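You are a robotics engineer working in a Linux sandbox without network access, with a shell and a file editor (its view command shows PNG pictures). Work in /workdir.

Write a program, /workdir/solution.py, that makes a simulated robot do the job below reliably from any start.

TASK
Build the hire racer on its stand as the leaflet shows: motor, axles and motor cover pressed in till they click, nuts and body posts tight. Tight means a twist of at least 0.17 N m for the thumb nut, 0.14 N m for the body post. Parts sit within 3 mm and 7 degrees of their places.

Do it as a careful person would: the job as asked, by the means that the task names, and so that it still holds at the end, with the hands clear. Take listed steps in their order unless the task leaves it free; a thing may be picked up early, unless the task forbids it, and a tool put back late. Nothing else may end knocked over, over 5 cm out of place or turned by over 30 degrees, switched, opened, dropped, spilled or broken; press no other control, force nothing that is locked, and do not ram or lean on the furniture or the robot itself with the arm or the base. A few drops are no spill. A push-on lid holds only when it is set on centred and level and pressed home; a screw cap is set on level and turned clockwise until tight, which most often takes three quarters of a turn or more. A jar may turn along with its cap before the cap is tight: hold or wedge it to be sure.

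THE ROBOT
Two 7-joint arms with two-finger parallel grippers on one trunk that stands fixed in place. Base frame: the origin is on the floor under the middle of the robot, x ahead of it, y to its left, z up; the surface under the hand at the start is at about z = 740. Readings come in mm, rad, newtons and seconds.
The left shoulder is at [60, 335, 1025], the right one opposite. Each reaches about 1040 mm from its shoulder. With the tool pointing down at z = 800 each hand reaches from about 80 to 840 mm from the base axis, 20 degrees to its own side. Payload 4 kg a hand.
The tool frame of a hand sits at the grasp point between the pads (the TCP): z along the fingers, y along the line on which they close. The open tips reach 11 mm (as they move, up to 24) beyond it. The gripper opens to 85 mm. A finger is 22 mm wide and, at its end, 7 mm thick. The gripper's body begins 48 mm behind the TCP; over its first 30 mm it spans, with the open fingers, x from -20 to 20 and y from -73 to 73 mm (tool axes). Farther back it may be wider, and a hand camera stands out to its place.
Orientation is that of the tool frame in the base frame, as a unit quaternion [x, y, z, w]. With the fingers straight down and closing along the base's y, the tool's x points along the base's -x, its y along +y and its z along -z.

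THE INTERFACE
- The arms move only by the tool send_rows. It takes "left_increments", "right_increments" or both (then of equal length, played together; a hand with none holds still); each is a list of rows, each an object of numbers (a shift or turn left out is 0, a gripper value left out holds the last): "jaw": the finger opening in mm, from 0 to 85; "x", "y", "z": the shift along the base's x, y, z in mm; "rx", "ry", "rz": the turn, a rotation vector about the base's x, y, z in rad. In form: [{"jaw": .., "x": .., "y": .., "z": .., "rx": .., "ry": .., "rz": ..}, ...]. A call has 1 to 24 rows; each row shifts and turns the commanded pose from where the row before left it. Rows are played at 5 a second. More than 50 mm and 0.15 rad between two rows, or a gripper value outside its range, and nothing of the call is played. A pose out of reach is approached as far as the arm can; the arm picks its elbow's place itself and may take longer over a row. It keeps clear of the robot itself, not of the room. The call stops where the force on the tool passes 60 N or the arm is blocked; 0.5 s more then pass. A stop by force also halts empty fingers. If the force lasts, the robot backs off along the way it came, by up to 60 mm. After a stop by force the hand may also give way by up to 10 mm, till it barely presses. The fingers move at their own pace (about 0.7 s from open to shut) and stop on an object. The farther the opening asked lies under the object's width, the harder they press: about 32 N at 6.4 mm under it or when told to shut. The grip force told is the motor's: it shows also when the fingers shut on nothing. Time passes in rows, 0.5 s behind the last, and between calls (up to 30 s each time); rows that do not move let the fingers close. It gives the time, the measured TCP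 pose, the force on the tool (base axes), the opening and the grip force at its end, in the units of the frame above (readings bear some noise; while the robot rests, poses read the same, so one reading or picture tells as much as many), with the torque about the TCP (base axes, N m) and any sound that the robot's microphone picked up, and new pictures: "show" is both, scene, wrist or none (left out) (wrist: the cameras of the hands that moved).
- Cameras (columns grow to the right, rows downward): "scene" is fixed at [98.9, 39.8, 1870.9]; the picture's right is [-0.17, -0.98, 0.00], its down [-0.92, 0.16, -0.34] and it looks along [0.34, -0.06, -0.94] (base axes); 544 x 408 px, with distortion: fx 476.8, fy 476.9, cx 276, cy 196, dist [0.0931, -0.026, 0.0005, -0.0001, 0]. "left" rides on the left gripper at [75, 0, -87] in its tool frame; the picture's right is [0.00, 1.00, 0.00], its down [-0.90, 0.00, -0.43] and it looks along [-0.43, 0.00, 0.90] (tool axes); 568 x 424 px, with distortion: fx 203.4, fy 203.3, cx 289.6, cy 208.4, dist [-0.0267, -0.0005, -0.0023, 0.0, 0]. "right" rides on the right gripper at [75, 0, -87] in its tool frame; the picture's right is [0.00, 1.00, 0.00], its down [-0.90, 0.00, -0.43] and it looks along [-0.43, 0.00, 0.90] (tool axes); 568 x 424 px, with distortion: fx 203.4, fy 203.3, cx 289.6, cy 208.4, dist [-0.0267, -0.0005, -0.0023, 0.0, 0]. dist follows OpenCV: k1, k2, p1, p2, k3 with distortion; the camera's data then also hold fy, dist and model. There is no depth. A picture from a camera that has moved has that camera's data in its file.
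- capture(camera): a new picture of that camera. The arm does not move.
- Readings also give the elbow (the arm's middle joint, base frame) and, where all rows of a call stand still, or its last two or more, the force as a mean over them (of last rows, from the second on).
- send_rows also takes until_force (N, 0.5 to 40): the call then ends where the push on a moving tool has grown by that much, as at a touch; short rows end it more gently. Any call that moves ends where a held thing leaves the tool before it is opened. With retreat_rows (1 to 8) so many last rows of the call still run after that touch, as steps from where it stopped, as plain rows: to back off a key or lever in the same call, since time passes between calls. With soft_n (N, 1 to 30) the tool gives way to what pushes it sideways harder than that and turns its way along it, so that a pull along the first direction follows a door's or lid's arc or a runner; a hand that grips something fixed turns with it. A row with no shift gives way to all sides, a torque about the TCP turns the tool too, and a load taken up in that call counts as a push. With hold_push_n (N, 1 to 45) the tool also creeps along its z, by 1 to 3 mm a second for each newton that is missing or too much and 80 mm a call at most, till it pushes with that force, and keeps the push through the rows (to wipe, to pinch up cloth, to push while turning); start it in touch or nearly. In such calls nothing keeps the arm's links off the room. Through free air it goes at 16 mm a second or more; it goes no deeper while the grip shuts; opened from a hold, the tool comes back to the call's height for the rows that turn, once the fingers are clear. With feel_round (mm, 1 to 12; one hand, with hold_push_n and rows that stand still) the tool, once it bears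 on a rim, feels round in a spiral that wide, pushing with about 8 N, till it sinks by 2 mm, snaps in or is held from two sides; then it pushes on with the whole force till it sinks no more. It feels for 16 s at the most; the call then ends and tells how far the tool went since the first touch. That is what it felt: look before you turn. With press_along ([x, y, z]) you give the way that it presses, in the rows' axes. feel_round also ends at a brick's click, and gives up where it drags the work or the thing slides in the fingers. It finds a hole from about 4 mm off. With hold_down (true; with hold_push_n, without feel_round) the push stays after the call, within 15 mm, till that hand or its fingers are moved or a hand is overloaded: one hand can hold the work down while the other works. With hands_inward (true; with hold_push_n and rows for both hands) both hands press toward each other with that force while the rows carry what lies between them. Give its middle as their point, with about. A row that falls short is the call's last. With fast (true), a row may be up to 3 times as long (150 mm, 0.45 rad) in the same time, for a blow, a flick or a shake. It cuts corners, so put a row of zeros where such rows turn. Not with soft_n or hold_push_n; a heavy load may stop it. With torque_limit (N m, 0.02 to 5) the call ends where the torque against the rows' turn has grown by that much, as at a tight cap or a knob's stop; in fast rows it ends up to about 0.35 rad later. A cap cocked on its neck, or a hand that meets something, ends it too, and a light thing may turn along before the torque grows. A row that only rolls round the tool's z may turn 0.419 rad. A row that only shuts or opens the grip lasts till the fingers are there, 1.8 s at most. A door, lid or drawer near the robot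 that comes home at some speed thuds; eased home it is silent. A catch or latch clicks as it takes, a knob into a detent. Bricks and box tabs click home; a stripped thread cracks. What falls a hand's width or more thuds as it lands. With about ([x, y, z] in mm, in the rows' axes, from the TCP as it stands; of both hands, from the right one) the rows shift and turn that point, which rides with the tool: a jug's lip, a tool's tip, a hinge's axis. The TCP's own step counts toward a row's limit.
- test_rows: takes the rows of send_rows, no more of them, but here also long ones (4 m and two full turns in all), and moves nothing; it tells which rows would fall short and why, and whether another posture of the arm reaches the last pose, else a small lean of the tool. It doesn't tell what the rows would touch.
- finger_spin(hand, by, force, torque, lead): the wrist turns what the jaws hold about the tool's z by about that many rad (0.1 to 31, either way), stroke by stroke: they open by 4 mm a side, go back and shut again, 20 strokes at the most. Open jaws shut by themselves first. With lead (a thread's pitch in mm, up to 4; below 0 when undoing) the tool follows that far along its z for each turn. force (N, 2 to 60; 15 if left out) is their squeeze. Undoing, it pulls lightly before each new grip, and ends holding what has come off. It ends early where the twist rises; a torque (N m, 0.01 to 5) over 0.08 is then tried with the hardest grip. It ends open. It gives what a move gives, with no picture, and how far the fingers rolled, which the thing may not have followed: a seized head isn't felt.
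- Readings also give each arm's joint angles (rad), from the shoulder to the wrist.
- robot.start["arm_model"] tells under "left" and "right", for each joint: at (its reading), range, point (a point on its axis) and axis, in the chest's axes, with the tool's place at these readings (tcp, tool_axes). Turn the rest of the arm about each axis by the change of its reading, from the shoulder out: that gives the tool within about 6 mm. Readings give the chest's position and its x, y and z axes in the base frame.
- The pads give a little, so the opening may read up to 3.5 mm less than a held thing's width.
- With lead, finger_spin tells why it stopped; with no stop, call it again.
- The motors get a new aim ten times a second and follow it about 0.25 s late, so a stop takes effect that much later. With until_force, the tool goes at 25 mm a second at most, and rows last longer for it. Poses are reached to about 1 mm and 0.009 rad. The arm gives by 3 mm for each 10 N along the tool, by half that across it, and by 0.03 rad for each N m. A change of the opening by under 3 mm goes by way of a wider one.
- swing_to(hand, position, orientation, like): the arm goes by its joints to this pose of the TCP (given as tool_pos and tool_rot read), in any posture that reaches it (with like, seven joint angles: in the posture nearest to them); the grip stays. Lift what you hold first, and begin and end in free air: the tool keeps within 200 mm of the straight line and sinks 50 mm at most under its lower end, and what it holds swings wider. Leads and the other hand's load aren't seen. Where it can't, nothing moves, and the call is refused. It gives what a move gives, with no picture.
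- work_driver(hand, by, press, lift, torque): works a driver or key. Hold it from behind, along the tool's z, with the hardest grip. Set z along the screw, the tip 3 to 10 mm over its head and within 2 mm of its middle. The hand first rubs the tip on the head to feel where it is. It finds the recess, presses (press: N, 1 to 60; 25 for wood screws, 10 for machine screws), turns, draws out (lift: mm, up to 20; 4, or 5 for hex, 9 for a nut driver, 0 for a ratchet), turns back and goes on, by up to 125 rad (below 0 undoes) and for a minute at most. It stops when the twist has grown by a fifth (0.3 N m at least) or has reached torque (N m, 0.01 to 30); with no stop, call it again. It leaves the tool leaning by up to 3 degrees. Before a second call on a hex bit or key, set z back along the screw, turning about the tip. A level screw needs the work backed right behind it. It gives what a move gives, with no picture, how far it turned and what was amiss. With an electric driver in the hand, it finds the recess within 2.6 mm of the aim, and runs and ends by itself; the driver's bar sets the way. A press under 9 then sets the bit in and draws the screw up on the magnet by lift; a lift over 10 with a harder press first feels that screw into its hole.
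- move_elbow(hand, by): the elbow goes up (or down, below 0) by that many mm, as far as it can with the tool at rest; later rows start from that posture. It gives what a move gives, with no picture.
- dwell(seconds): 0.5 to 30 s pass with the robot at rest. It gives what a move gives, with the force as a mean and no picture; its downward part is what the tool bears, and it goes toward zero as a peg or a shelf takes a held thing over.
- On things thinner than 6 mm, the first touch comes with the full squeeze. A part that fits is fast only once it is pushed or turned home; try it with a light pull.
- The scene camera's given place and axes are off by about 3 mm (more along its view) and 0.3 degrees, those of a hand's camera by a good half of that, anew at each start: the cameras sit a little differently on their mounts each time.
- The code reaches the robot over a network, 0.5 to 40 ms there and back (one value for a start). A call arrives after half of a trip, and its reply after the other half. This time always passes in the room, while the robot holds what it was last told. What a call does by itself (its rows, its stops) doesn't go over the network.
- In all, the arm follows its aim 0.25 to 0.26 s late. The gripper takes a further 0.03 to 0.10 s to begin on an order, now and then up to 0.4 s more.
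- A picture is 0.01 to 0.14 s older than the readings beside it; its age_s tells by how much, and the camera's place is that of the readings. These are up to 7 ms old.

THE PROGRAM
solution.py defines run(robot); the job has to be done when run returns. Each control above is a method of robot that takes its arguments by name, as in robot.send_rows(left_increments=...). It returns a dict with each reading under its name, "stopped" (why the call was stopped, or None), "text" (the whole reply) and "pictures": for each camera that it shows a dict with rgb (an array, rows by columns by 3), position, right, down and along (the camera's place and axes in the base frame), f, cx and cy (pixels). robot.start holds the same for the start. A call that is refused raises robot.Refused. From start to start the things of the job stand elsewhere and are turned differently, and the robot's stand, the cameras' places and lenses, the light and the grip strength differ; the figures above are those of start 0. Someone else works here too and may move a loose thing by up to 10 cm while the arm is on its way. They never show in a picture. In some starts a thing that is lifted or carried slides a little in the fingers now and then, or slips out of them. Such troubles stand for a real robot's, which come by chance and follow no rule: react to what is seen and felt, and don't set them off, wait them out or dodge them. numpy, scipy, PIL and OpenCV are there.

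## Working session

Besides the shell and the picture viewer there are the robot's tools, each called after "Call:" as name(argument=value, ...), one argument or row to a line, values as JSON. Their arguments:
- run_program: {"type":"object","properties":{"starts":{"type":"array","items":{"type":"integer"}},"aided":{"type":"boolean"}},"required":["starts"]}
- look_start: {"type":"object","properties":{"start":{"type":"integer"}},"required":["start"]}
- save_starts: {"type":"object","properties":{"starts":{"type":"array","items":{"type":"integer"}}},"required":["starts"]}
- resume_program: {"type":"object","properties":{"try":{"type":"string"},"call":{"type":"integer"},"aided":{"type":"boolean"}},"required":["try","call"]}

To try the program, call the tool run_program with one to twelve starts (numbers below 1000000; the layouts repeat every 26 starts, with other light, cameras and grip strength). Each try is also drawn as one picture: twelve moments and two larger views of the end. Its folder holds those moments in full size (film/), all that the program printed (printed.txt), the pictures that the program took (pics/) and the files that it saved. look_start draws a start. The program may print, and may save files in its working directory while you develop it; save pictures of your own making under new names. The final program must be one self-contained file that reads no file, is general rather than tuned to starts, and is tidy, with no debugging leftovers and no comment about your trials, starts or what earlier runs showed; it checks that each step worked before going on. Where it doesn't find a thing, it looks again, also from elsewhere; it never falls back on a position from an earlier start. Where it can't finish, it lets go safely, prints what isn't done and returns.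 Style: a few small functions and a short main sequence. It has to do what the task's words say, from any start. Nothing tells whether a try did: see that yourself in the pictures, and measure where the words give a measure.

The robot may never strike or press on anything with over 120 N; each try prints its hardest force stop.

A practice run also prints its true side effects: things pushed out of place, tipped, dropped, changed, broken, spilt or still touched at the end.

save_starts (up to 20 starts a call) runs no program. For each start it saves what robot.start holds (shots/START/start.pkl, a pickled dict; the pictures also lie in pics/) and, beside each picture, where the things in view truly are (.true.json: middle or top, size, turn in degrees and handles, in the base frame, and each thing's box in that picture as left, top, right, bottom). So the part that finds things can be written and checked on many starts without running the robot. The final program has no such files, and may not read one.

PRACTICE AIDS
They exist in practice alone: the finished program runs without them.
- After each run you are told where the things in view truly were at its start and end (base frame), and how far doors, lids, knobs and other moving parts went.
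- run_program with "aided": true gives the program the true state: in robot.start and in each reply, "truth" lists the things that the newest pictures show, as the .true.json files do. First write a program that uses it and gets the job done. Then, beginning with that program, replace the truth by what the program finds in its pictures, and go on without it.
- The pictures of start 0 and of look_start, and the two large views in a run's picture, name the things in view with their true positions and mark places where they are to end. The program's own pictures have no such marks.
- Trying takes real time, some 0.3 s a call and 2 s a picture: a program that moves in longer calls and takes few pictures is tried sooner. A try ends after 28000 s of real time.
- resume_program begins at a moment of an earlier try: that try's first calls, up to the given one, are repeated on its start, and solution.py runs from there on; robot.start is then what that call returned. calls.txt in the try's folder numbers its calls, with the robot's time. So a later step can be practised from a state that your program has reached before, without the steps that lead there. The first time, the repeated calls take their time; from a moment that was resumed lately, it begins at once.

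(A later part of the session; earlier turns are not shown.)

```bash
cd /workdir && cat src/60_grasp.py
```

```text
# ---------------------------------------------------------------- picking up and putting down

Grasp = namedtuple("Grasp", "hand thing tool grip width opening end")
LEANS = np.radians([0, 12, -12, 22, -22, 32, -32, 45, -45, 60, -60, 75, -75, 90, -90, 120, -120])


class Hold:
    """A thing in the fingers: their opening, its pose in the tool frame, and its outline as the camera saw it."""

    def __init__(self, thing, width, at, seen):
        self.thing, self.width, self.at, self.seen = thing, width, at, seen


def pinched(tool, at, grip, width):
    """Where a part at that pose lies in the tool frame once the fingers have centred it and set it square."""
    shift, turn = gap(np.eye(4), inverse(tool @ pad(width)) @ at @ grip)
    return pad(width) @ pose(shift * (1, 0, 1), turn * (0, 1, 0)) @ inverse(grip)


def opening_at(bench, tool, width, thing):
    """The opening that leaves the fingers most room at this pose, and that room."""
    best = (width + 6, -np.inf)
    for margin in (8, 5.5, 3.5, 2.2):
        if best[1] < margin - 1:
            room = bench.room(moved(tool, [(gripper(round(width + 2 * margin)), np.eye(4))]), thing, margin - 1)
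            best = max(best, (width + 2 * margin, room), key=lambda option: option[1])
    return best


def pinches(thing, leaning):
    """Every way to take the thing: a first cost, the tool's pose, the pads' pose on the part and the width.

    A leaning hand may also swerve: sideways on a round part, and by rolling on any other.
    """
    part = thing.part
    yaws = np.arange(0, WHOLE, ROUND if part.period == ROUND else HALF)
    for (rank, (closing, width, point)), yaw in itertools.product(enumerate(part.pinches), yaws):
        for lean, swerve in itertools.product(LEANS, (0, 0.15, -0.15, 0.27, -0.27)) if leaning else [(0, 0)]:
            grip = level(*point, closing + yaw) @ DOWN @ pose(turn=EY * lean)
            tool = thing.at @ grip @ (pose(EX * 22 * swerve) if part.period == ROUND else pose(turn=EX * swerve)) @ inverse(pad(width))
            if tool[2, 2] < -0.45 and abs(tool[2, 1]) < 0.45:
                sunk = TABLE + 2 - lowest(moved(tool, [(gripper(round(width)), np.eye(4))]))
                if sunk < 5:
                    cost = 1.5 * rank + 6 * np.arccos(min(1, -tool[2, 2])) + 20 * abs(swerve)
                    yield cost, shifted(tool, UP * max(0, sunk)), grip, width


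def room_to_leave(bench, tool, width, thing):
    """The room for the fingers at this pose, both while they hold the thing and once they have opened."""
    return min(opening_at(bench, tool, width, thing)[1], bench.room(moved(tool, [(gripper(round(width)), np.eye(4))]), thing, 3))


def end_cost(bench, hand, thing, held, width, end):
    """The cost of leaving a held thing at that pose."""
    tool = end @ inverse(held)
    strain = hand.strain(tool) + (np.inf if tool[2, 2] > -0.45 else 0)
    if np.isinf(strain):
        return strain
    room = room_to_leave(bench, tool, width, thing)
    return np.inf if room < -1 else strain + max(0, 3 - room)


def access(bench, thing, tool, width):
    """The opening with which the fingers get round the thing at this pose, and the cost of a tight squeeze."""
    opening, room = opening_at(bench, tool, width, thing)
    fingers = [(gripper(round(opening)), np.eye(4))]
    free = (room >= 1 and all(bench.room(moved(tool @ pose((0, 0, -back)), fingers), thing, 1) >= 1 for back in (15, 30, 50))
            and bench.room(moved(tool, [(gripper(round(width)), np.eye(4))]), thing, 1) > -0.5
            and clearance(moved(tool, fingers), [(thing.part.shape, thing.at)], 0.5) >= 0)
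    return opening, 1.5 * max(0, 5 - room) if free else np.inf


def plan_grasp(bench, thing, choices, leaning=False):
    """The easiest grasp from which the same hand can leave the thing at a pose from one of these lists, or None."""
    ways = list(pinches(thing, leaning))
    options = sorted(((way[0] + hand.strain(way[1]) + 2 * (hand is not bench.hand), index, hand)
                      for index, way in enumerate(ways) for hand in bench.hands), key=lambda option: option[0])
    access_to = functools.cache(lambda index: access(bench, thing, ways[index][1], ways[index][3]))
    best, best_cost = None, np.inf
    for ends in itertools.takewhile(lambda _: best is None, choices):
        for cost, index, hand in itertools.takewhile(lambda option: option[0] < best_cost, options):
            _, tool, grip, width = ways[index]
            opening, squeeze = access_to(index)
            if cost + squeeze >= best_cost:
                continue
            held = pinched(tool, thing.at, grip, width)
            reached = sorted((end for end in ends if np.isfinite(hand.strain(end @ inverse(held)))),
                             key=lambda end: abs(hand.wrist(end @ inverse(held)) - hand.wrist(tool)))
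            for end in reached[:6]:
                total = cost + squeeze + end_cost(bench, hand, thing, held, width, end)
                if total < best_cost - 0.5:
                    best, best_cost = Grasp(hand, thing, tool, grip, width, opening, end), total
    return best


def plan_direct(bench, thing):
    """A grasp that takes the thing straight to its seat: only from lying true, and with the hand upright."""
    seats = [[spun(bench.car @ pose(thing.place), turn) for turn in np.arange(0, WHOLE, thing.part.period)]]
    if thing.part is AERIAL:
        return plan_grasp(bench, thing, seats) or plan_grasp(bench, thing, seats, leaning=True)
    if thing.at[2, 2] > 0.9 and apart(flattened(thing.part, thing.at), thing.at) < 1:
        return plan_grasp(bench, thing, seats)
    return None


def good_places(bench, thing):
    """Lists of poses, each at one free place, from which the thing can go straight to its seat."""
    was, taken = thing.at, bench.scene(thing) + [(step[1].shape, bench.car @ pose(step[2])) for step in STEPS]
    for spot in bench.free_places(thing.part, [was, bench.car @ pose(thing.place)]):
        poses = []
        for at in (spun(spot, yaw_of(bench.car) + turn) for turn in np.arange(0, WHOLE, HALF / 4)):
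            if clearance([(thing.part.shape, at)], taken, 32) >= 32:
                thing.at = at
                poses += [at] if (poses and thing.part.period == ROUND) or plan_direct(bench, thing) else []
                thing.at = was
        if poses:
            yield poses


def plan_aside(bench, thing):
    """A grasp, with the hand leaning if need be, that takes the thing to a better place."""
    grasp = plan_grasp(bench, thing, itertools.islice(good_places(bench, thing), 0, 30, 3), leaning=True)
    if grasp:
        return grasp
    seek(bench, thing)
    raise Trouble(f"there is no way to take the {thing.part.name}")


def close_views(bench, hand, tool, count, jaw=None):
    """Pictures of what the fingers would hold at this pose."""
    offsets = [(-60, 20, -65), (-10, -20, -70), (-60, -20, -65), (-10, 20, -70), (25, 0, -80), (-30, 0, -120), (0, 0, -100), (0, 0, -150)]
    poses = [at for at in (tool @ pose(offset) for offset in offsets)
             if hand.reaches(at) and bench.room(moved(at, hand.fingers(jaw))) >= 12]
    views = []
    for at in poses[:count]:
        bench.travel(hand, at, jaw if not views else None)
        views.append(hand.look())
    return views


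def confirm(bench, grasp):
    """Look at the thing from close by, and seek it if it has gone. True if it was about where expected."""
    thing, was = grasp.thing, grasp.thing.at
    views, others = close_views(bench, grasp.hand, grasp.tool, 2, grasp.opening), bench.scene(thing)
    found = [refine(views, thing.part, spun(was, turn), others) for turn in np.arange(0, thing.part.period, HALF / 2)]
    thing.at, share = max(found, key=lambda option: option[1] + 0.03 * (option is found[0]))
    if share < 0.42:
        thing.at = was
        seek(bench, thing)
    return share >= 0.42 and np.linalg.norm(gap(was, thing.at)[0]) < 15


def way_in(bench, tool, bodies, thing):
    """The nearest pose back along the fingers where these bodies on the tool stand free."""
    poses = [tool @ pose((0, 0, -back)) for back in (30, 45, 60, 75, 90)]
    return next((at for at in poses if bench.room(moved(at, bodies), thing, 8) >= 8), poses[-1])


def reach_in(bench, hand, tool, opening, thing=None):
    """Bring the open fingers gently down round something."""
    above = way_in(bench, tool, hand.fingers(opening), thing)
    bench.travel(hand, above, opening)
    hand.settle(above, 1.5)
    hand.go(tool, 5, until_force=5)
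    if apart(hand.at, tool) > 4:
        hand.go(above, 10)
        raise Trouble("the fingers met something on their way down")
    hand.settle(tool)


def way_out(bench, hand):
    """The level shift that frees a held part from under the chassis or from beside something else."""
    thing = hand.hold.thing
    bodies, scene = moved(hand.at, [(thing.part.shape, hand.hold.at)]), bench.scene(thing)

    def room(shift, heights):
        return min(clearance(moved(pose(shift + UP * height), bodies), scene, 3) for height in heights)

    ways = [np.array((np.cos(angle), np.sin(angle), 0)) for angle in np.arange(0, WHOLE, HALF / 6)]
    shifts = [np.zeros(3)] + [way * length for length in (4, 8, 14, 22, 32) for way in ways]
    tight = min(2, room(shifts[0], [3]) - 0.5)
    return next((shift for shift in shifts if room(shift, range(12, 60, 6)) >= 2.5 and room(shift / 2, [3]) >= tight
                 and room(shift, [3]) >= tight and bench.room(moved(shifted(hand.at, shift + 3 * UP), hand.fingers()), thing) > 0.5), shifts[0])


def pick_up(bench, grasp):
    hand, thing = grasp.hand, grasp.thing
    reach_in(bench, hand, grasp.tool, grasp.opening, thing)
    hand.jaw(0)
    if abs(hand.width - grasp.width) > 3.5:
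        thing.sure = False
        raise Trouble(f"the fingers missed the {thing.part.name}")
    view = hand.look()
    held = pinched(view.tool, thing.at, grasp.grip, grasp.width)
    hand.hold = Hold(thing, hand.width, held, as_seen(view, thing.part.shape, view.tool @ held, bench.scene(thing)))
    thing.sure = False
    shift = np.zeros(3) if thing.part is AERIAL else way_out(bench, hand)
    if shift.any():
        hand.go(shifted(hand.at, 3 * UP), 3)
        hand.go(shifted(hand.at, shift), 5, until_force=6)
    if hand.go(hand.within_reach(shifted(hand.at, 30 * UP)), 5, until_force=10):
        raise Trouble(f"the {thing.part.name} caught on something")


def follow_aerial(hold, view, pivot):
    """The aerial's sides show no slide, so go by where its green begins and ends."""
    def near_side(at, heights):
        return view.project(apply(view.tool @ at, np.outer(heights, UP)) + 2.3 * view.tool[:3, 0])

    def slid(step):
        return hold.at @ pivot @ pose(turn=EY * step[1] / 10) @ pose(UP * step[0] * 10) @ inverse(pivot)

    pixels = near_side(hold.at, np.arange(-60, 125, 0.25))
    red, green, blue = cv2.blur(view.sample(pixels + np.outer((-0.7, 0, 0.7), (1, 0))[:, None]).mean(0), (1, 5)).T
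    surplus = green - np.maximum(red, blue)
    nearby = maximum_filter1d(surplus * (surplus > 0.3 * (green + 5)), 49)
    rows = pixels[(nearby > 0) & (surplus > nearby / 2), 1]
    if not len(rows):
        raise Trouble("the aerial doesn't show in the fingers")

    def residuals(step):
        return near_side(slid(step), (0.5, 97))[:, 1] - rows[[0, -1]]

    if (np.abs(residuals((0, 0))) > (1.5, 4)).any():
        found = least_squares(residuals, (0, 0)).x
        if np.abs(found).max() > 5:
            raise Trouble("the aerial has shifted in the fingers")
        hold.at = slid(found)


def follow_slide(hold, view, others):
    """Compare the held part with its picture at the grip, and take up any slide or tipping between the pads."""
    at, pivot = view.tool @ hold.at, inverse(hold.at) @ pad(hold.width)
    if hold.thing.part is AERIAL:
        return follow_aerial(hold, view, pivot)

    def trial(slide, tip):
        start = at @ pivot @ pose(UP * slide, EY * tip) @ inverse(pivot)
        found, share = fit([view], hold.seen, start, (1.5, 0.3, 4, 0.005, 0.08, 0.005), others, (4, 2, 1.5), pivot)
        shift, turn = gap(np.eye(4), inverse(at @ pivot) @ found @ pivot)
        return share - 0.02 * np.linalg.norm((shift[0], shift[2] / (3 if shift[2] > 0 else 1), turn[1] * 20)), found

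    still = fit([view], hold.seen, at, (0.1, 0.3, 0.1, 0.003, 0.001, 0.003), others, (1.5,), pivot)[1]
    if still < 0.7:
        share, found = max((trial(*start) for start in itertools.product((0, 4, 8), (0, 0.1, -0.1, 0.22, -0.22))), key=lambda t: t[0])
        if max(share, still) < 0.3:
            raise Trouble(f"the {hold.thing.part.name} has shifted in the fingers")
        if share > still + 0.1:
            hold.at = inverse(view.tool) @ found


def let_go(bench, hand):
    """Open the fingers as far as there is room, and draw them back."""
    hold, hand.hold = hand.hold, None
    hand.jaw(min(85, opening_at(bench, hand.at, hand.width, hold and hold.thing)[0]))
    hand.go(hand.within_reach(hand.at @ pose((0, 0, -50))), 15)


def put_down(bench, hand, place):
    hold, thing = hand.hold, hand.hold.thing
    bench.travel(hand, shifted(place, 30 * UP) @ inverse(hold.at))
    try:
        follow_slide(hold, hand.look(), bench.scene())
    except Trouble:
        hand.hold = hold if hand.width > 1 else None
    tool = place @ inverse(hold.at)
    hand.go(shifted(tool, 15 * UP))
    hand.go(shifted(tool, -5 * UP), 2, until_force=4)
    thing.at = flattened(thing.part, hand.at @ hold.at)
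    let_go(bench, hand)
    thing.sure = True


def set_aside(bench, thing):
    grasp = plan_aside(bench, thing)
    pick_up(bench, grasp)
    put_down(bench, grasp.hand, grasp.end)


def in_the_way(bench, thing, part, place):
    """Whether the part would meet the thing on its way into its seat, or shut it in once there."""
    room = clearance([(part.shape, bench.car @ pose(place))], [(thing.part.shape, thing.at)], 30)
    if room < 8 or room >= 30:
        return room < 8
    bench.built.append((part.shape, pose(place)))
    grasp = plan_direct(bench, thing)
    bench.built.pop()
    return grasp is None or grasp.opening < grasp.width + 10


def make_room(bench, part, place):
    for thing in bench.things * 2:
        if thing.sure and thing.part is not part and in_the_way(bench, thing, part, place):
            if confirm(bench, plan_aside(bench, thing)):
                set_aside(bench, thing)


def fetch(bench, part, place):
    """Get such a part into a hand that can take it to its seat, by way of a better place if need be."""
    make_room(bench, part, place)
    things = [thing for thing in bench.things if thing.part is part]
    for thing in things:
        thing.place = place
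    for _ in range(10):
        thing = min(things, key=lambda thing: (not thing.sure, not (thing.sure and plan_direct(bench, thing))))
        if not thing.sure:
            seek(bench, thing)
        elif confirm(bench, plan_direct(bench, thing) or plan_aside(bench, thing)):
            grasp = plan_direct(bench, thing)
            if grasp:
                pick_up(bench, grasp)
                return grasp.hand, pose(place, UP * (yaw_of(grasp.end) - yaw_of(bench.car)))
            set_aside(bench, thing)
    raise Trouble(f"the {part.name} couldn't be fetched")
```

```bash
cd /workdir && cat src/70_build.py src/90_main.py src/dbg.py src/dbg_run.py
```

```text
# ---------------------------------------------------------------- building

PROBES = ((0, 0), (1, 0), (-1, 0), (0, 0), (2, 0), (-2, 0), (0, 1.2), (0, -1.2), (3, 0), (-3, 0))
STROKE = 2 * WRIST_RANGE


def follow_car(bench, view, others):
    """The chassis has a little play on its stand: take up where it is now."""
    for slack, reaches in (((1, 1, 0, 0, 0, 0.01), (2.5, 1.5)), ((8, 8, 0, 0, 0, 0.05), (12, 6, 3, 1.5))):
        car, share = fit([view], CHASSIS, bench.car, slack, others, reaches)
        if share > 0.3:
            bench.car = car
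            return


def off_seat(bench, hand, seat):
    """Where the held part is, as seen from its seat."""
    return (inverse(bench.car @ seat) @ hand.at @ hand.hold.at)[:3, 3]


def take_aim(bench, hand, hover):
    """Look how the part sits in the fingers and how the chassis stands. The dark brace shows only against the table."""
    hold, part = hand.hold, hand.hold.thing.part
    bench.travel(hand, hand.within_reach(hover @ pose(55 * EX * (part is BRACE))))
    view = hand.look()
    follow_slide(hold, view, bench.scene())
    follow_car(bench, view, [(part.shape, view.tool @ hold.at)] + [body for body in bench.scene() if body[0] is not CHASSIS])


def work_in(bench, hand, seat, mouth):
    """Push the held part on for as long as it sinks, and feel round if it then still bears on a rim."""
    height, before = off_seat(bench, hand, seat)[2], np.inf
    while mouth < height < before - 2:
        hand.push(5)
        height, before = off_seat(bench, hand, seat)[2], height
    if height > mouth and hand.clicks < 1:
        hand.push(8, 3, feel_round=3)


def pushed_home(hand, part):
    """Push the held part down; one that has a catch must be heard to click."""
    for force in (20, 35) if part.catch else (6,):
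        hand.push(force)
        if not part.catch or hand.clicks > 0:
            return True
    return False


def holds_fast(hand, weight):
    """Try the held part with a light pull; if it holds, the hand goes back."""
    was = hand.at
    hand.settle(shifted(was, 5 * UP), 1.5)
    hand.send([STILL] * 3)
    fast = hand.load > weight + 1.8
    if fast:
        hand.go(was, 2)
    return fast


def insert(bench, hand, seat, mouth):
    """Lower the held part till it touches, work it past the mouth of its seat and push it home.

    It is offered time after time, with a slightly different aim.
    """
    hold, part = hand.hold, hand.hold.thing.part
    entry = next((height for height in range(50, 0, -1)
                  if clearance([(part.shape, bench.car @ shifted(seat, UP * height))], bench.racer(), 3) < 3), 0)
    hover = entry + 18 + AERIAL_SLIDE * (part is AERIAL)

    def aim(height, probe=(0, 0)):
        return bench.car @ shifted(seat, UP * height) @ inverse(hold.at) @ pose((*probe, 0))

    for probe in PROBES:
        take_aim(bench, hand, aim(hover))
        weight = hand.load
        if room_to_leave(bench, aim(0), hold.width, None) < -2:
            break
        for height in (hover,) * (part is BRACE) + (entry + 5, entry + 1):
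            hand.go(aim(height, probe), 10)
        hand.go(aim(-3, probe), 1.5, until_force=3)
        if part not in (MOTOR, REAR_AXLE):
            work_in(bench, hand, seat, mouth)
        *beside, height = off_seat(bench, hand, seat)
        if (hand.clicks > 0 or -6 < height <= mouth and np.hypot(*beside) < 4.5) and pushed_home(hand, part):
            return
        if off_seat(bench, hand, seat)[2] < 12 and holds_fast(hand, weight):
            return
        hand.go(shifted(hand.at, UP * (hover - off_seat(bench, hand, seat)[2])), 5)
    raise Trouble(f"the {part.name} won't go in")


def is_seated(bench, hand, part, tool, seat, proud=0.0):
    """Look at a part that was let go at its seat, and again from other sides if it doesn't seem to sit right."""
    others = [body for body in bench.scene() if body[0] is not part.shape]
    slack = (0.3, 0.3, 4, 0, 0, 0) if part in (NUT, POST) else (1.5, 1.5, 1.5, 0.04, 0.04, 0.03)
    for count in (1, 3):
        at, share = fit(close_views(bench, hand, tool, count), part.shape, bench.car @ seat, slack, others,
                        (8, 4, 2, 1.5) if part is AERIAL else (4, 2, 1.5))
        shift, turn = gap(seat, inverse(bench.car) @ at)
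        if share > 0.25 and max(np.hypot(*shift[:2]), shift[2] - proud, 25 * np.linalg.norm(turn)) < 3:
            return True
    return False


def leave(bench, hand, thing, seat, proud=0.0):
    """Let go of a part at its seat, make sure that it sits there, and note it as built."""
    tool, thing.at = hand.at, bench.car @ seat
    if thing.part is BUMPER:  # or the finger behind it would open against the front axle
        hand.go(shifted(tool, 2 * bench.car[:3, 0]))
    let_go(bench, hand)
    thing.sure = True
    if not (thing.part.catch and hand.clicks > 0 or is_seated(bench, hand, thing.part, tool, seat, proud)):
        thing.sure = False
        raise Trouble(f"the {thing.part.name} doesn't sit right")
    hand.clicks -= bool(thing.part.catch)
    bench.things.remove(thing)
    bench.built.append((thing.part.shape, seat))


def press_in(bench, part, place):
    """Set a part into its place and press it home."""
    hand, seat = fetch(bench, part, place)
    insert(bench, hand, seat, part.catch or 4.5)
    leave(bench, hand, hand.hold.thing, seat)


def press_on(bench, seat):
    """Press with the shut fingers on the middle of a built part."""
    point = (bench.car @ seat)[:3, 3] + UP * (pad(0)[2, 3] + 40)
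    hand = min(bench.hands, key=lambda hand: hand.strain(hand.upright(point)) + (hand is not bench.hand))
    above = hand.upright(point, wrap(hand.wrist(level(*point, yaw_of(bench.car)) @ DOWN), HALF))
    bench.travel(hand, above, jaw=0)
    hand.go(shifted(above, -35 * UP), 2, until_force=3)
    hand.push(20)
    hand.go(above, 10)


def secure_catches(bench):
    """While a click is missing, press on the parts with a catch, the last first, as far as the cover leaves them free."""
    for part, seat in ((part, seat) for shape, seat in bench.built[::-1] for part in KIT if part.shape is shape and part.catch):
        if sum(hand.clicks for hand in bench.hands) < 0:
            press_on(bench, seat)
        if part is COVER:
            break
    if sum(hand.clicks for hand in bench.hands) < 0:
        print("one catch wasn't heard to take")
    for hand in bench.hands:
        hand.clicks = 0


def wound_back(bench, hand, part, place):
    """The hand round a nut or post at its place, with the wrist ready for a whole stroke."""
    _, width, point = part.pinches[0]
    return hand.upright(apply(bench.car, place) + UP * (point[2] + 1 + pad(width)[2, 3]), -hand.sign * WRIST_RANGE)


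def stroke(bench, hand, part, place, jaw, angle, step, torque):
    """Wind the wrist back, grip afresh and turn. True if the twist has risen to the torque."""
    hand.jaw(part.pinches[0][1] + 9)
    hand.turn(-WRIST_RANGE - hand.sign * (hand.roll + wrap(hand.wrist(hand.at) - hand.roll)))
    hand.settle(wound_back(bench, hand, part, place), 1.2)
    hand.jaw(jaw)
    return "torque" in (hand.turn(angle, step, sink=angle / 8, torque_limit=torque) or "")


def run_down(bench, hand, part, place, strokes):
    """Spin a nut or post down its stud with a light grip."""
    for _ in range(strokes):
        if stroke(bench, hand, part, place, part.pinches[0][1] - 2, STROKE, 0.41, 0.08):
            break


def start_thread(bench, part, place, strokes):
    """Set a nut or post on its stud, turn it under a light push till the thread takes, and run it some way down."""
    hand, seat = fetch(bench, part, place)
    thing = hand.hold.thing
    seat = pose(place, UP * (yaw_of(wound_back(bench, hand, part, place) @ hand.hold.at) - yaw_of(bench.car)))
    insert(bench, hand, seat, 6.5)
    hand.turn(2, 0.14, hold_push_n=4)
    hand.turn(STROKE - 2, 0.3, hold_push_n=4, torque_limit=0.1)
    hand.hold = None
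    run_down(bench, hand, part, place, strokes)
    leave(bench, hand, thing, pose(place), proud=5)


def tighten(bench, part, place, torque, strokes):
    """Run a nut or post home, turn it with the hardest grip till the twist has reached the torque, and then a little more."""
    hand = min(bench.hands, key=lambda hand: hand.strain(wound_back(bench, hand, part, place)) + (hand is not bench.hand))
    reach_in(bench, hand, wound_back(bench, hand, part, place), part.pinches[0][1] + 9)
    run_down(bench, hand, part, place, strokes)
    if not any(stroke(bench, hand, part, place, 0, 2.3, 0.1, 1.08 * torque) for _ in range(10)):
        raise Trouble(f"the {part.name} won't tighten")
    stroke(bench, hand, part, place, 0, 1.1, 0.05, 1.6 * torque)
    tool = hand.at
    let_go(bench, hand)
    if not is_seated(bench, hand, part, tool, pose(place)):
        raise Trouble(f"the {part.name} isn't down")


def place_to_leave(bench, hand):
    """A free place for what the hand holds: a good one if it can reach one, else with the thing turned as it is."""
    hold, thing = hand.hold, hand.hold.thing
    now = flattened(thing.part, hand.at @ hold.at)
    as_held = ([shifted(now, (spot - now)[:3, 3] * (1, 1, 0))] for spot in bench.free_places(thing.part, [now]))
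    for poses in itertools.chain(itertools.islice(good_places(bench, thing), 12), as_held):
        cost, index = min((end_cost(bench, hand, thing, hold.at, hold.width, at), index) for index, at in enumerate(poses))
        if np.isfinite(cost) and clearance([(thing.part.shape, poses[index])], bench.scene(thing), 30) >= 30:
            return poses[index]
    raise Trouble(f"there is no place for the {thing.part.name}")


def empty_hand(bench):
    """What the working hand still holds goes back on the table. Returns the thing if it has fallen."""
    hand = bench.hand
    hold = hand.hold
    if hold and hand.width > 1.5:
        hold.width = hand.width
        hand.go(hand.within_reach(shifted(hand.at, 30 * UP)), 5)
        return put_down(bench, hand, place_to_leave(bench, hand))
    if hold:
        hold.thing.at = hand.at @ hold.at
    let_go(bench, hand)
    return hold and hold.thing


def recover(bench):
    """Get ready for a fresh start after a trouble."""
    fallen = empty_hand(bench)
    if fallen:
        seek(bench, fallen)


# ---------------------------------------------------------------- the job

NEAR_NUT, FAR_NUT, NEAR_POST, FAR_POST = (-50, 59.5, 62), (-50, -59.5, 62), (148, 30, 53), (148, -30, 53)
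NUT_TORQUE, POST_TORQUE = 0.17, 0.14

# The leaflet's steps. One nut alone would tip the brace, so both are run most of the way down before either is tightened;
# tightening one then eases the other, so each is tightened twice.
STEPS = [
    (press_in, BATTERY, (-50, 0, DECK)),
    (press_in, MOTOR, (-110, 0.8, 52)),
    (press_in, REAR_AXLE, (-147, 0.3, 54)),
    (press_in, COVER, (-127, 0, 71.5)),
    (press_in, RECEIVER, (16, -31, DECK)),
    (press_in, CONTROLLER, (16, 29, DECK)),
    (press_in, TRANSPONDER, (62, 43, DECK)),
    (press_in, SERVO, (72, 0, DECK)),
    (press_in, BRACE, (-50, 0, 58)),
    (start_thread, NUT, NEAR_NUT, 3),
    (start_thread, NUT, FAR_NUT, 3),
    (tighten, NUT, FAR_NUT, NUT_TORQUE, 2),
    (tighten, NUT, NEAR_NUT, NUT_TORQUE, 2),
    (tighten, NUT, FAR_NUT, NUT_TORQUE, 0),
    (tighten, NUT, NEAR_NUT, NUT_TORQUE, 0),
    (press_in, FRONT_AXLE, (108, 0, 52)),
    (press_in, BUMPER, (148, 0, DECK)),
    (start_thread, POST, NEAR_POST, 2),
    (tighten, POST, NEAR_POST, POST_TORQUE, 2),
    (start_thread, POST, FAR_POST, 2),
    (tighten, POST, FAR_POST, POST_TORQUE, 2),
    (press_in, AERIAL, (60, -43, DECK)),
]


def get_ready(bench):
    """Look over the table, from other sides again if need be, and set up both cameras."""
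    for hand in bench.hands:
        hand.swing(hand.upright((400, 420 * hand.sign, 1040), 2.7))
    for wrist in (2.7, 0.0, -2.7):
        try:
            left, right = (survey(hand, wrist) for hand in bench.hands)
            find_fixtures(bench, left + right)
            return take_stock(bench, calibrate(bench, bench.hands[1], right) + calibrate(bench, bench.hands[0], left))
        except Trouble as trouble:
            print(f"{trouble}; looking again")
            if bench.car is not None:
                bench.travel(bench.hand, bench.hand.home)
    raise Trouble("the work wasn't found")


def persist(bench, action, part, place, *more):
    """Do one step, starting it afresh after each trouble."""
    for hand in bench.hands:
        hand.missed = []
    for attempt in range(8):
        try:
            if attempt:
                recover(bench)
            secure_catches(bench)
            return action(bench, part, place, *more)
        except Trouble as trouble:
            print(f"{trouble}; trying again")
    raise Trouble(f"the {part.name} can't be fitted")


def stand_clear(bench):
    """End with empty fingers, well above the racer."""
    empty_hand(bench)
    bench.travel(bench.hand, bench.hand.within_reach(bench.hand.upright(apply(bench.car, 300 * UP))), jaw=85)


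def run(robot):
    bench, todo = Bench(robot), list(STEPS)
    try:
        get_ready(bench)
        while todo:
            persist(bench, *todo[0])
            todo.pop(0)
        secure_catches(bench)
        print("the racer is built")
    except (Trouble, robot.Refused) as trouble:
        print(f"{trouble}; not done: {', '.join(dict.fromkeys(step[1].name for step in todo))}")
    try:
        if bench.car is not None:
            stand_clear(bench)
    except (Trouble, robot.Refused) as trouble:
        print(f"the hand couldn't be cleared: {trouble}")


# ---- development only
import pickle, time, traceback, os, builtins
LOG = open("log.txt", "w")
def log(*a): builtins.print(*a, file=LOG, flush=True)
def fmt(a): return "[" + " ".join(f"{v:.1f}" for v in np.r_[a[:3, 3], np.degrees(Rotation.from_matrix(a[:3, :3]).as_rotvec())]) + "]"
def tfmt(a): return "[" + " ".join(f"{v:.1f}" for v in np.r_[a[:3, 3], np.degrees(yaw_of(a @ DOWN)), np.degrees(np.arccos(min(1, -a[2, 2])))]) + "]"
NAMES = {id(p.shape): p.name for p in KIT + (RACK, JIG)}; NAMES[id(CHASSIS)] = "chassis"
SHOTS, G = [], dict(call=0, t=0, truth=[], quiet=0, bench=None, tag="")
SKIP = ("_tool_pos", "_tool_rot", "_contact_force", "_moment", "_gripper_", "_joint angles", "_elbow", "chest ", "t: ", "joints allow", "_mean force", "truth")

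class Spy:
    def __init__(self, robot):
        self.robot, self.start, self.Refused = robot, robot.start, robot.Refused
    def __getattr__(self, name):
        def call(**k):
            G["call"] += 1
            r = getattr(self.robot, name)(**k)
            G["t"] = r.get("t", G["t"])
            if r.get("truth"): G["truth"] = r["truth"]
            if name != "capture":
                s = k.get("hand") or ("left" if "left_increments" in k else "right")
                rows = k.get(s + "_increments", [])
                opts = {a: b for a, b in k.items() if "increments" not in a and a not in ("hand", "like", "orientation", "press_along")}
                extra = " | ".join(l for l in r["text"].split("\n") if not any(x in l[:24] for x in SKIP)).split("; the commanded pose now")[0]
                at = pose(r[s + "_tool_pos"], Rotation.from_quat(r[s + "_tool_rot"]).as_matrix())
                total = [round(sum(row.get(a, 0) for row in rows), 1 if len(a) == 1 else 2) for a in ("x", "y", "z", "rz")]
                jaw = [row["jaw"] for row in rows if "jaw" in row]
                log(f"    . {G['call']} t={G['t']:.0f} {s[0]} {name if not rows else str(len(rows)) + 'r'} {total} {jaw or ''} {opts or ''} -> {tfmt(at)} F={r[s+'_contact_force']} M={r[s+'_moment']} w={r[s+'_gripper_width']} g={r[s+'_gripper_force']} q7={r[s+'_joint angles'][6]:.2f} {extra[:300]}".replace(", ", " "))
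            return r
        return call

_look = Hand.look
def _look2(self):
    v = _look(self)
    SHOTS.append(dict(call=G["call"], at=v.at.copy(), tool=v.tool, lens=v.lens, dist=v.dist, width=self.width, side=self.side, t=G["t"], tag=G["tag"], truth=G["truth"],
                      held=self.hold and (self.hold.thing.part.name, self.hold.at.copy()), car=G["bench"] and G["bench"].car))
    log(f"    look {len(SHOTS) - 1} call {G['call']}")
    return v
Hand.look = _look2

TRUE = {"battery": ("short battery", 0), "servo": ("steering servo", 180), "speed controller": ("speed controller", 0), "receiver": ("radio receiver", 0),
        "transponder": ("lap transponder", 0), "battery brace": ("battery brace", 90), "bumper": ("foam bumper", -90), "aerial": ("aerial tube", 0),
        "motor": ("electric motor", 180), "rear axle": ("rear axle", 180), "front axle": ("front axle", 0), "motor cover": ("motor cover", 0),
        "thumb nut": ("thumb nut", 0), "body post": ("body post", 0)}
def err(part, at):
    T = G["truth"]; T = T.get("things", []) if isinstance(T, dict) else T
    T = [t for t in T if t["name"] == TRUE[part.name][0]]
    if not T: return "truth:none"
    c = apply(at, part.shape.middle)
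    t = min(T, key=lambda t: np.linalg.norm(c - t["centre"]))
    yaw = np.degrees(wrap(yaw_of(at) - np.radians(t["yaw"] + TRUE[part.name][1]), part.period)) if part.period > 1 else 0
    return f"err={np.round(c - t['centre'], 1).tolist()} yaw {yaw:.1f} truetilt {t['tilt']}".replace(", ", " ")

def hook(name, after=None, quiet=False, before=None):
    f = globals()[name]
    def g(*a, **k):
        state = before(*a, **k) if before else None
        G["quiet"] += quiet; t0 = time.process_time()
        try: r = f(*a, **k)
        finally: G["quiet"] -= quiet
        if after:
            text = after(r, state, *a, **k)
            if text: log(f"  {name} ({time.process_time() - t0:.1f}s): {text}")
        return r
    globals()[name] = g

def plain(bench):
    return dict(car=bench.car, leaflet=bench.leaflet, table=bench.table.solids[0].low, strangers=[x.solids[0].low for x, _ in bench.strangers],
                fixed=[at for _, at in bench.fixed], built=[(NAMES[id(s)], at) for s, at in bench.built], hand=bench.hands.index(bench.hand),
                things=[(t.part.name, t.at, t.sure) for t in bench.things], mounts=[h.mount for h in bench.hands], ats=[h.at for h in bench.hands], call=G["call"])
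def record(bench, thing, seat):
    bench.things.remove(thing); bench.built.append((thing.part.shape, seat))
def restore(bench, d):
    parts = {p.name: p for p in KIT}
    bench.car, bench.leaflet = d["car"], d["leaflet"]
    bench.table = Shape([prism(d["table"][:, :2], TABLE - 1, TABLE, BARE)], 100)
    bench.strangers = [(Shape([prism(o[:, :2], TABLE, TABLE + 80, GREY)], 4.0), np.eye(4)) for o in d["strangers"]]
    bench.fixed = list(zip((STAND, RACK.shape), d["fixed"])); bench.built = [(parts[n].shape, at) for n, at in d["built"]]
    bench.hand = bench.hands[d["hand"]]; bench.things = []
    for n, at, sure in d["things"]:
        t = Thing(parts[n]); t.at, t.sure = at, sure; bench.things.append(t)
    for h, m in zip(bench.hands, d["mounts"]): h.mount = m

RESUME = None
STOP_AT = None
TORQUE_TEST = True
class Stop(Exception): pass
STATES = {}
def dump(): pickle.dump(dict(shots=SHOTS, states=STATES), open("shots.pkl", "wb"))
def gfmt(g): return g and f"{g.hand.side} tool {tfmt(g.tool)} wrist {g.hand.wrist(g.tool):.1f} w {g.width} open {g.opening} end {fmt(g.end)}"
hook("fit", lambda r, s, views, shape, at, *a, **k: not G["quiet"] and f"{NAMES.get(id(shape), 'seen')} share {r[1]:.2f} moved {fmt(inverse(at) @ r[0])}")
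hook("take_stock", lambda r, s, b, w: f"car {fmt(b.car)} leaflet {fmt(b.leaflet)} rack {fmt(b.fixed[1][1])} strangers {[x.middle[:2].round().tolist() for x, _ in b.strangers]}\n    "
     + "\n    ".join(f"{t.part.name} {t.sure and fmt(t.at)}" for t in b.things), True)
hook("calibrate", lambda r, s, b, h, e: f"{h.side} mount {fmt(inverse(MOUNT) @ h.mount)} car {fmt(b.car)}")
hook("seek", lambda r, s, b, t: f"{t.part.name} {fmt(t.at)} {err(t.part, t.at)}", True)
hook("confirm", lambda r, s, b, g: f"{r} {g.thing.part.name} {fmt(g.thing.at)} {err(g.thing.part, g.thing.at)}")
hook("pick_up", lambda r, s, b, g: f"width {g.hand.width} marks {np.isfinite(g.hand.hold.seen.marks[:, 0]).sum()}", before=lambda b, g: log("  GRASP", gfmt(g)))
hook("follow_slide", lambda r, s, hold, view, o: f"moved {fmt(inverse(s) @ hold.at)} {err(hold.thing.part, view.tool @ hold.at)}", before=lambda hold, *a: hold.at)
hook("follow_car", lambda r, s, b, *a: fmt(b.car))
hook("is_seated", lambda r, s, b, h, part, tool, seat, *a: f"{r} seat {err(part, b.car @ seat)}")
hook("off_seat", lambda r, s, *a: str(np.round(r, 1)))
hook("holds_fast", lambda r, s, h, w: f"{r} load {h.load} weight {w}")
hook("plan_aside", lambda r, s, *a: gfmt(r))
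hook("recover", before=lambda b: log("  RECOVER", b.hand.hold and b.hand.hold.thing.part.name))
_init = Trouble.__init__
def _trouble(self, text):
    _init(self, text); log(f"TROUBLE t={G['t']:.0f} call {G['call']}: {text}")
Trouble.__init__ = _trouble
def _step(bench, action, part, place, *more):
    k = len(STATES) + (RESUME[1] if RESUME else 0)
    STATES[k] = plain(bench); G["tag"] = f"{k} {part.name}"; dump()
    if k == STOP_AT: raise Stop
    log(f"STEP {k} {action.__name__} {part.name} t={G['t']:.0f} call {G['call']} cpu {time.process_time():.0f}")
hook("persist", before=_step)
_persist, COUNT = persist, itertools.count()
def persist(*a):
    if not RESUME or next(COUNT) >= RESUME[1]: _persist(*a)
_ready = get_ready
def get_ready(bench):
    G["bench"] = bench
    if not RESUME: return _ready(bench)
    d = pickle.load(open(f"/workdir/runs/{RESUME[0]}/shots.pkl", "rb"))["states"][RESUME[1]]
    restore(bench, d); G["call"] = d["call"]
def torque_test(bench):
    for part, place, t in ((NUT, NEAR_NUT, .18), (NUT, FAR_NUT, .18), (POST, NEAR_POST, .15), (POST, FAR_POST, .15)):
        hand = min(bench.hands, key=lambda hand: hand.strain(wound_back(bench, hand, part, place)) + (hand is not bench.hand))
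        start = wound_back(bench, hand, part, place)
        reach_in(bench, hand, hand.upright(start[:3, 3], 0), part.pinches[0][1] + 12)
        hand.jaw(0); a = yaw_of(hand.at @ DOWN)
        stopped = hand.turn(.5, .02, torque_limit=t)
        log(f"TORQUE {part.name} {place} turned {wrap(a - yaw_of(hand.at @ DOWN)):.2f} {stopped}")
        let_go(bench, hand)
    stand_clear(bench)
_run = run
def run(robot):
    try:
        _run(Spy(robot))
        if TORQUE_TEST and not G["bench"].things: torque_test(G["bench"])
    except Stop: pass
    except Exception:
        log("CRASH " + traceback.format_exc()); print(traceback.format_exc()[-600:])
    log(f"END t={G['t']:.0f} call {G['call']} cpu {time.process_time():.0f}"); dump()
```

```bash
cd /workdir && cat drops.py exp5.py dev.py t3.py t4.py lg.sh ed.py
```

```text
from dev import *
import re
src=open('src/dbg.py').read(); exec(src[src.index('TRUE = {'):src.index('def err(')]); exec(src[src.index('def restore('):])
def cases():
    out=[]
    for run in ('024_start142','024_start155','024_start134','024_start137'):
        D=shots('runs/'+run); L=open(f'runs/{run}/log.txt').read().split('\n'); step=None
        for i,l in enumerate(L):
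            if l.startswith('STEP'): step=int(l.split()[1])
            if l.startswith('INJECT'):
                name=l[7:l.index(' row')]; looks=[int(x.split()[1]) for x in L[i:i+400] if x.startswith('    look')]
                conf=next((j for j in range(i,min(len(L),i+600)) if L[j].startswith('  confirm') or L[j].startswith('STEP')),i)
                close=[int(x.split()[1]) for x in L[i:conf] if x.startswith('    look')][-2:] if L[conf].startswith('  confirm') else []
                out.append(dict(run=run,step=step,name=name,shots=[D['shots'][k] for k in looks[:3]],close=[D['shots'][k] for k in close],state=D['states'][step]))
    return out
def things_of(s):
    T=s['truth']; return T.get('things',[]) if isinstance(T,dict) else T
def setup(c,views=True):
    b=Bench(Fake(0)); restore(b,c['state']); b.car=c['shots'][0]['car']; V=[mk(s) for s in c['shots']] if views else None
    part=PARTS[c['name']]; T=[t for s in c['shots'] for t in things_of(s) if t['name']==TRUE[part.name][0]]
    mine=[t for t in b.things if t.part is part]
    others=[apply(t.at,part.shape.middle) for t in mine if t.at is not None]+[apply(b.car@at,sh.middle) for sh,at in b.built if sh is part.shape]
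    # the dropped one: the true thing farthest from where such things were
    t=max(T,key=lambda t:min(np.linalg.norm(o-t['centre']) for o in others)) if T else None
    still=[m for m in mine if any(np.linalg.norm(apply(m.at,part.shape.middle)-x['centre'])<3 for x in T if x is not t and x['centre']!=t['centre'])]
    thing=next(m for m in mine if m not in still) if len(still)<len(mine) else mine[0]
    thing.sure=False; thing.at=pose(c['shots'][0]['tool'][:3,3])
    return b,thing,V,t
if __name__=='__main__':
    C=cases(); pickle.dump(C,open('v/drops.pkl','wb')); ims=[]
    for k,c in enumerate(C):
        b,thing,V,t=setup(c)
        if t is None: print(k,c['run'][-3:],c['name'],'not in view'); continue
        print(k,c['run'][-3:],c['name'],t['centre'],t['yaw'],t['tilt'],'hand',c['shots'][0]['tool'][:2,3].round(),'oncar' if abs(apply(inverse(b.car),t['centre'])[1])<75 and abs(apply(inverse(b.car),t['centre'])[0])<180 else '')

exec(open("/workdir/src/dbg_run.py").read())
TORQUE_TEST = False
import random
RNG, DROPPED = random.Random(), set()
_send = Hand.send
def _dropping(self, rows, **options):
    way = np.hypot(sum(r.get("x", 0) for r in rows), sum(r.get("y", 0) for r in rows))
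    if self.hold and way > 70 and not options and G["tag"] not in DROPPED and len(rows) >= 2:
        DROPPED.add(G["tag"]); k = RNG.randrange(min(len(rows), 21)); rows = [dict(r) for r in rows[:k + 3]]
        rows += [dict(STILL) for _ in range(k + 3 - len(rows))]
        rows[k]["jaw"] = float(self.width + 8); rows[k + 2]["jaw"] = 0.0
        log(f"INJECT {self.hold.thing.part.name} row {k} of way {way:.0f}")
        stopped = _send(self, rows)
        self.jaw(0)
        return stopped
    return _send(self, rows, **options)
Hand.send = _dropping
STEPS[:] = [s[:3] + (1,) if s[0] is start_thread else s for s in STEPS if s[0] is not tighten]
_leave = leave
def leave(bench, hand, thing, seat, proud=0.0):
    if thing.part is BUMPER and bench.car[1, 3] > 0:
        hold, hand.hold = hand.hold, None; log("POPPING"); hand.jaw(hand.width + 9); hand.jaw(0); hand.hold = hold
    _leave(bench, hand, thing, seat, proud)
_persist2 = persist
def persist(bench, *a):
    RNG.seed(int(bench.car[0, 3] * 100) + len(DROPPED))
    try: _persist2(bench, *a)
    except Trouble as t:
        log(f"GAVE UP {t}")
        try: empty_hand(bench)
        except Trouble: bench.hand.hold = None
import glob,sys,pickle,time,types,os
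for f in sorted(glob.glob('/workdir/src/[0-9]*.py')): exec(compile(open(f).read(),f,'exec'))
from mont import montage,save,bright
def overlay(view,scene,zoom=4,box=None,pad=12,others=[]):
    P=[]
    for k,(sh,at) in enumerate(scene):
        o=scene[:k]+scene[k+1:]+others
        i,px,n,st=visible_edges(view,sh,at,o); P.append(px)
    P=np.vstack(P)
    if box is None:
        if not len(P): return np.zeros((10,10,3),np.uint8)
        box=(*np.maximum(P.min(0)-pad,0).astype(int),*(P.max(0)+pad).astype(int))
    im=view.rgb[box[1]:box[3],box[0]:box[2]].astype(np.uint8)
    if zoom>20: zoom=zoom/max(im.shape[:2])
    im=bright(cv2.resize(im,None,fx=zoom,fy=zoom,interpolation=cv2.INTER_CUBIC))
    for q in (P-box[:2]+.5)*zoom-.5: cv2.circle(im,tuple(np.round(q*16).astype(int).tolist()),12,(0,255,0),-1,cv2.LINE_AA,4)
    return im
def mk(s,d=None):
    L=s['lens']; rgb=s['rgb'] if 'rgb' in s else cv2.imread(s['file'])[...,::-1]
    v=View(dict(rgb=rgb,f=L[0,0],fy=L[1,1],cx=L[0,2],cy=L[1,2],dist=s['dist']),s['tool'],inverse(s['tool'])@s['at'],[(gripper(round(s['width'])),s['tool'])])
    v.side=s['side']; v.t=s['t']; v.tag=s['tag']; v.width=s['width']; v.s=s; return v
def shots(d):
    D=pickle.load(open(d+'/shots.pkl','rb'))
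    F=sorted(glob.glob(d+'/pics/*.png'),key=lambda f:int(os.path.basename(f).split('_')[0]))
    F=[f for f in F if 'scene' not in f and not os.path.basename(f).startswith('000_')]
    for s,f in zip(D['shots'],F): s['file']=f
    return D
def loadrun(d,pick=None):
    D=shots(d)
    return [mk(s,d) for k,s in enumerate(D['shots']) if pick is None or k in pick],D
class Fake:
    Refused=KeyError
    def __init__(self,s): self.start=pickle.load(open(f'/workdir/shots/{s}/start.pkl','rb'))
def fmt(a): return np.round(np.r_[a[:3, 3], np.degrees(Rotation.from_matrix(a[:3, :3]).as_rotvec())], 1).tolist()
PARTS={p.name:p for p in KIT}; SHAPES={p.name:p.shape for p in KIT}
np.set_printoptions(precision=2,suppress=True,linewidth=160)
# offline planner test with true poses
from pl import *
import dev
def conf(b,g): return True
def aside(b,t):
    g=plan_aside(b,t); OUT.append(f"aside({t.part.name} {g.hand.side[0]} lean {np.degrees(np.arccos(min(1,-g.tool[2,2]))):.0f} open+{g.opening-g.width:.0f} {t.at[:2,3].round()}->{g.end[:2,3].round()})"); t.at=g.end; b.hand=g.hand
def pick(b,g):
    b.hand=g.hand; held=pinched(g.tool,g.thing.at,g.grip,g.width); o,r=opening_at(b,g.end@inverse(held),g.width,g.thing); b.t=g.thing
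    if (r<1.1 and g.thing.part not in(BUMPER,REAR_AXLE)) or r<-.5 or g.opening<g.width+10: OUT.append(f"{g.thing.part.name} {g.hand.side[0]} w{g.width} open+{g.opening-g.width:.0f} endroom {r:.1f}")
dev.confirm,dev.set_aside,dev.pick_up=conf,aside,pick
for s in map(int,sys.argv[1:]):
    b=mkbench(s); OUT=[]; t0=time.time()
    for action,part,place,*more in STEPS:
        if action in (tighten, press_again): continue
        try: fetch(b,part,place)
        except Trouble as e: OUT.append('NOWAY '+str(e)); b.t=next(t for t in b.things if t.part is part)
        record(b,b.t,pose(place))
    print(s,round(time.time()-t0),'; '.join(OUT),flush=True)
# check states[0] of survey runs against truth, and run the planner offline from them
from pl import *
import dev
def conf(b,g): return True
def aside(b,t):
    g=plan_aside(b,t); OUT.append(f"aside({t.part.name} {g.hand.side[0]} lean {np.degrees(np.arccos(min(1,-g.tool[2,2]))):.0f} open+{g.opening-g.width:.0f} {t.at[:2,3].round()}->{g.end[:2,3].round()})"); t.at=g.end; b.hand=g.hand
def pick(b,g):
    b.hand=g.hand; held=pinched(g.tool,g.thing.at,g.grip,g.width); o,r=opening_at(b,g.end@inverse(held),g.width,g.thing); b.t=g.thing
    if (r<1.1 and g.thing.part not in(BUMPER,REAR_AXLE)) or r<-.5 or g.opening<g.width+10: OUT.append(f"{g.thing.part.name} {g.hand.side[0]} w{g.width} open+{g.opening-g.width:.0f} endroom {r:.1f}")
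def nseek(b,t): raise Trouble('seek '+t.part.name)
dev.confirm,dev.set_aside,dev.pick_up,dev.seek=conf,aside,pick,nseek
for run in sys.argv[1:]:
    s=int(run.split('start')[1])%26
    d=pickle.load(open(f'v/state{s}.pkl','rb')) if run.startswith('start') else pickle.load(open(f'runs/{run}/shots.pkl','rb'))['states'][0]
    b=Bench(Fake(s)); restore(b,d); G['truth']=things(s); OUT=[]; t0=time.time()
    for h in b.hands: h.at=h.home; h.roll=0
    for t in b.things:
        if not t.sure: OUT.append('MISSING '+t.part.name); continue
        T=[x for x in G['truth'] if x['name']==TRUE[t.part.name][0]]
        c=apply(t.at,t.part.shape.middle); x=min(T,key=lambda x:np.linalg.norm(c-x['centre']))
        tilt=np.degrees(np.arccos(t.at[2,2])); yaw=np.degrees(wrap(yaw_of(t.at)-np.radians(x['yaw']+TRUE[t.part.name][1]),t.part.period)) if t.part.period>1 else 0
        if np.linalg.norm(c-x['centre'])>3.5 or tilt>3 or abs(yaw)>4 or (x['tilt']>3 and t.part not in (MOTOR,REAR_AXLE,FRONT_AXLE)): OUT.append(f"[{t.part.name} {err(t.part,t.at)} mytilt {tilt:.0f}]")
    for action,part,place,*more in STEPS:
        if action in (tighten, press_again): continue
        try: fetch(b,part,place)
        except Trouble as e: OUT.append('NOWAY '+str(e)); b.t=next(t for t in b.things if t.part is part)
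        record(b,b.t,pose(place))
    print(s,round(time.time()-t0),'; '.join(OUT),flush=True)
#!/bin/bash
# lg.sh run step [step_end] : compact log
awk -v a="^STEP $2 " -v b="^STEP ${3:-$(($2+1))} " '$0~a{f=1} $0~b{f=0} f' runs/$1/log.txt | grep -v "^    l" | sed 's/ M=\[[^]]*\]//; s/stopped in row/STOP/; s/(right hand)//; s/(left hand)//; s/: the force on the tool changed.*//; s/ q7=[^ ]*//; s/ ([0-9.]*s)//; s/^ *\.* *//; s/  */ /g; s/until_force/uf/; s/hold_push_n/push/; s/torque_limit/tl/'"; s/'//g" | cut -c1-190
def sub(p,*pairs):
    p='/workdir/src/'+p if '/' not in p else p
    s=open(p).read()
    for a,b in zip(pairs[::2],pairs[1::2]):
        assert a in s,(p,a)
        s=s.replace(a,b)
    open(p,'w').write(s)
def between(p,a,b,new):
    p='/workdir/src/'+p if '/' not in p else p
    s=open(p).read(); i=s.index(a); j=s.index(b,i) if b else len(s)
    open(p,'w').write(s[:i]+new+s[j:])
```

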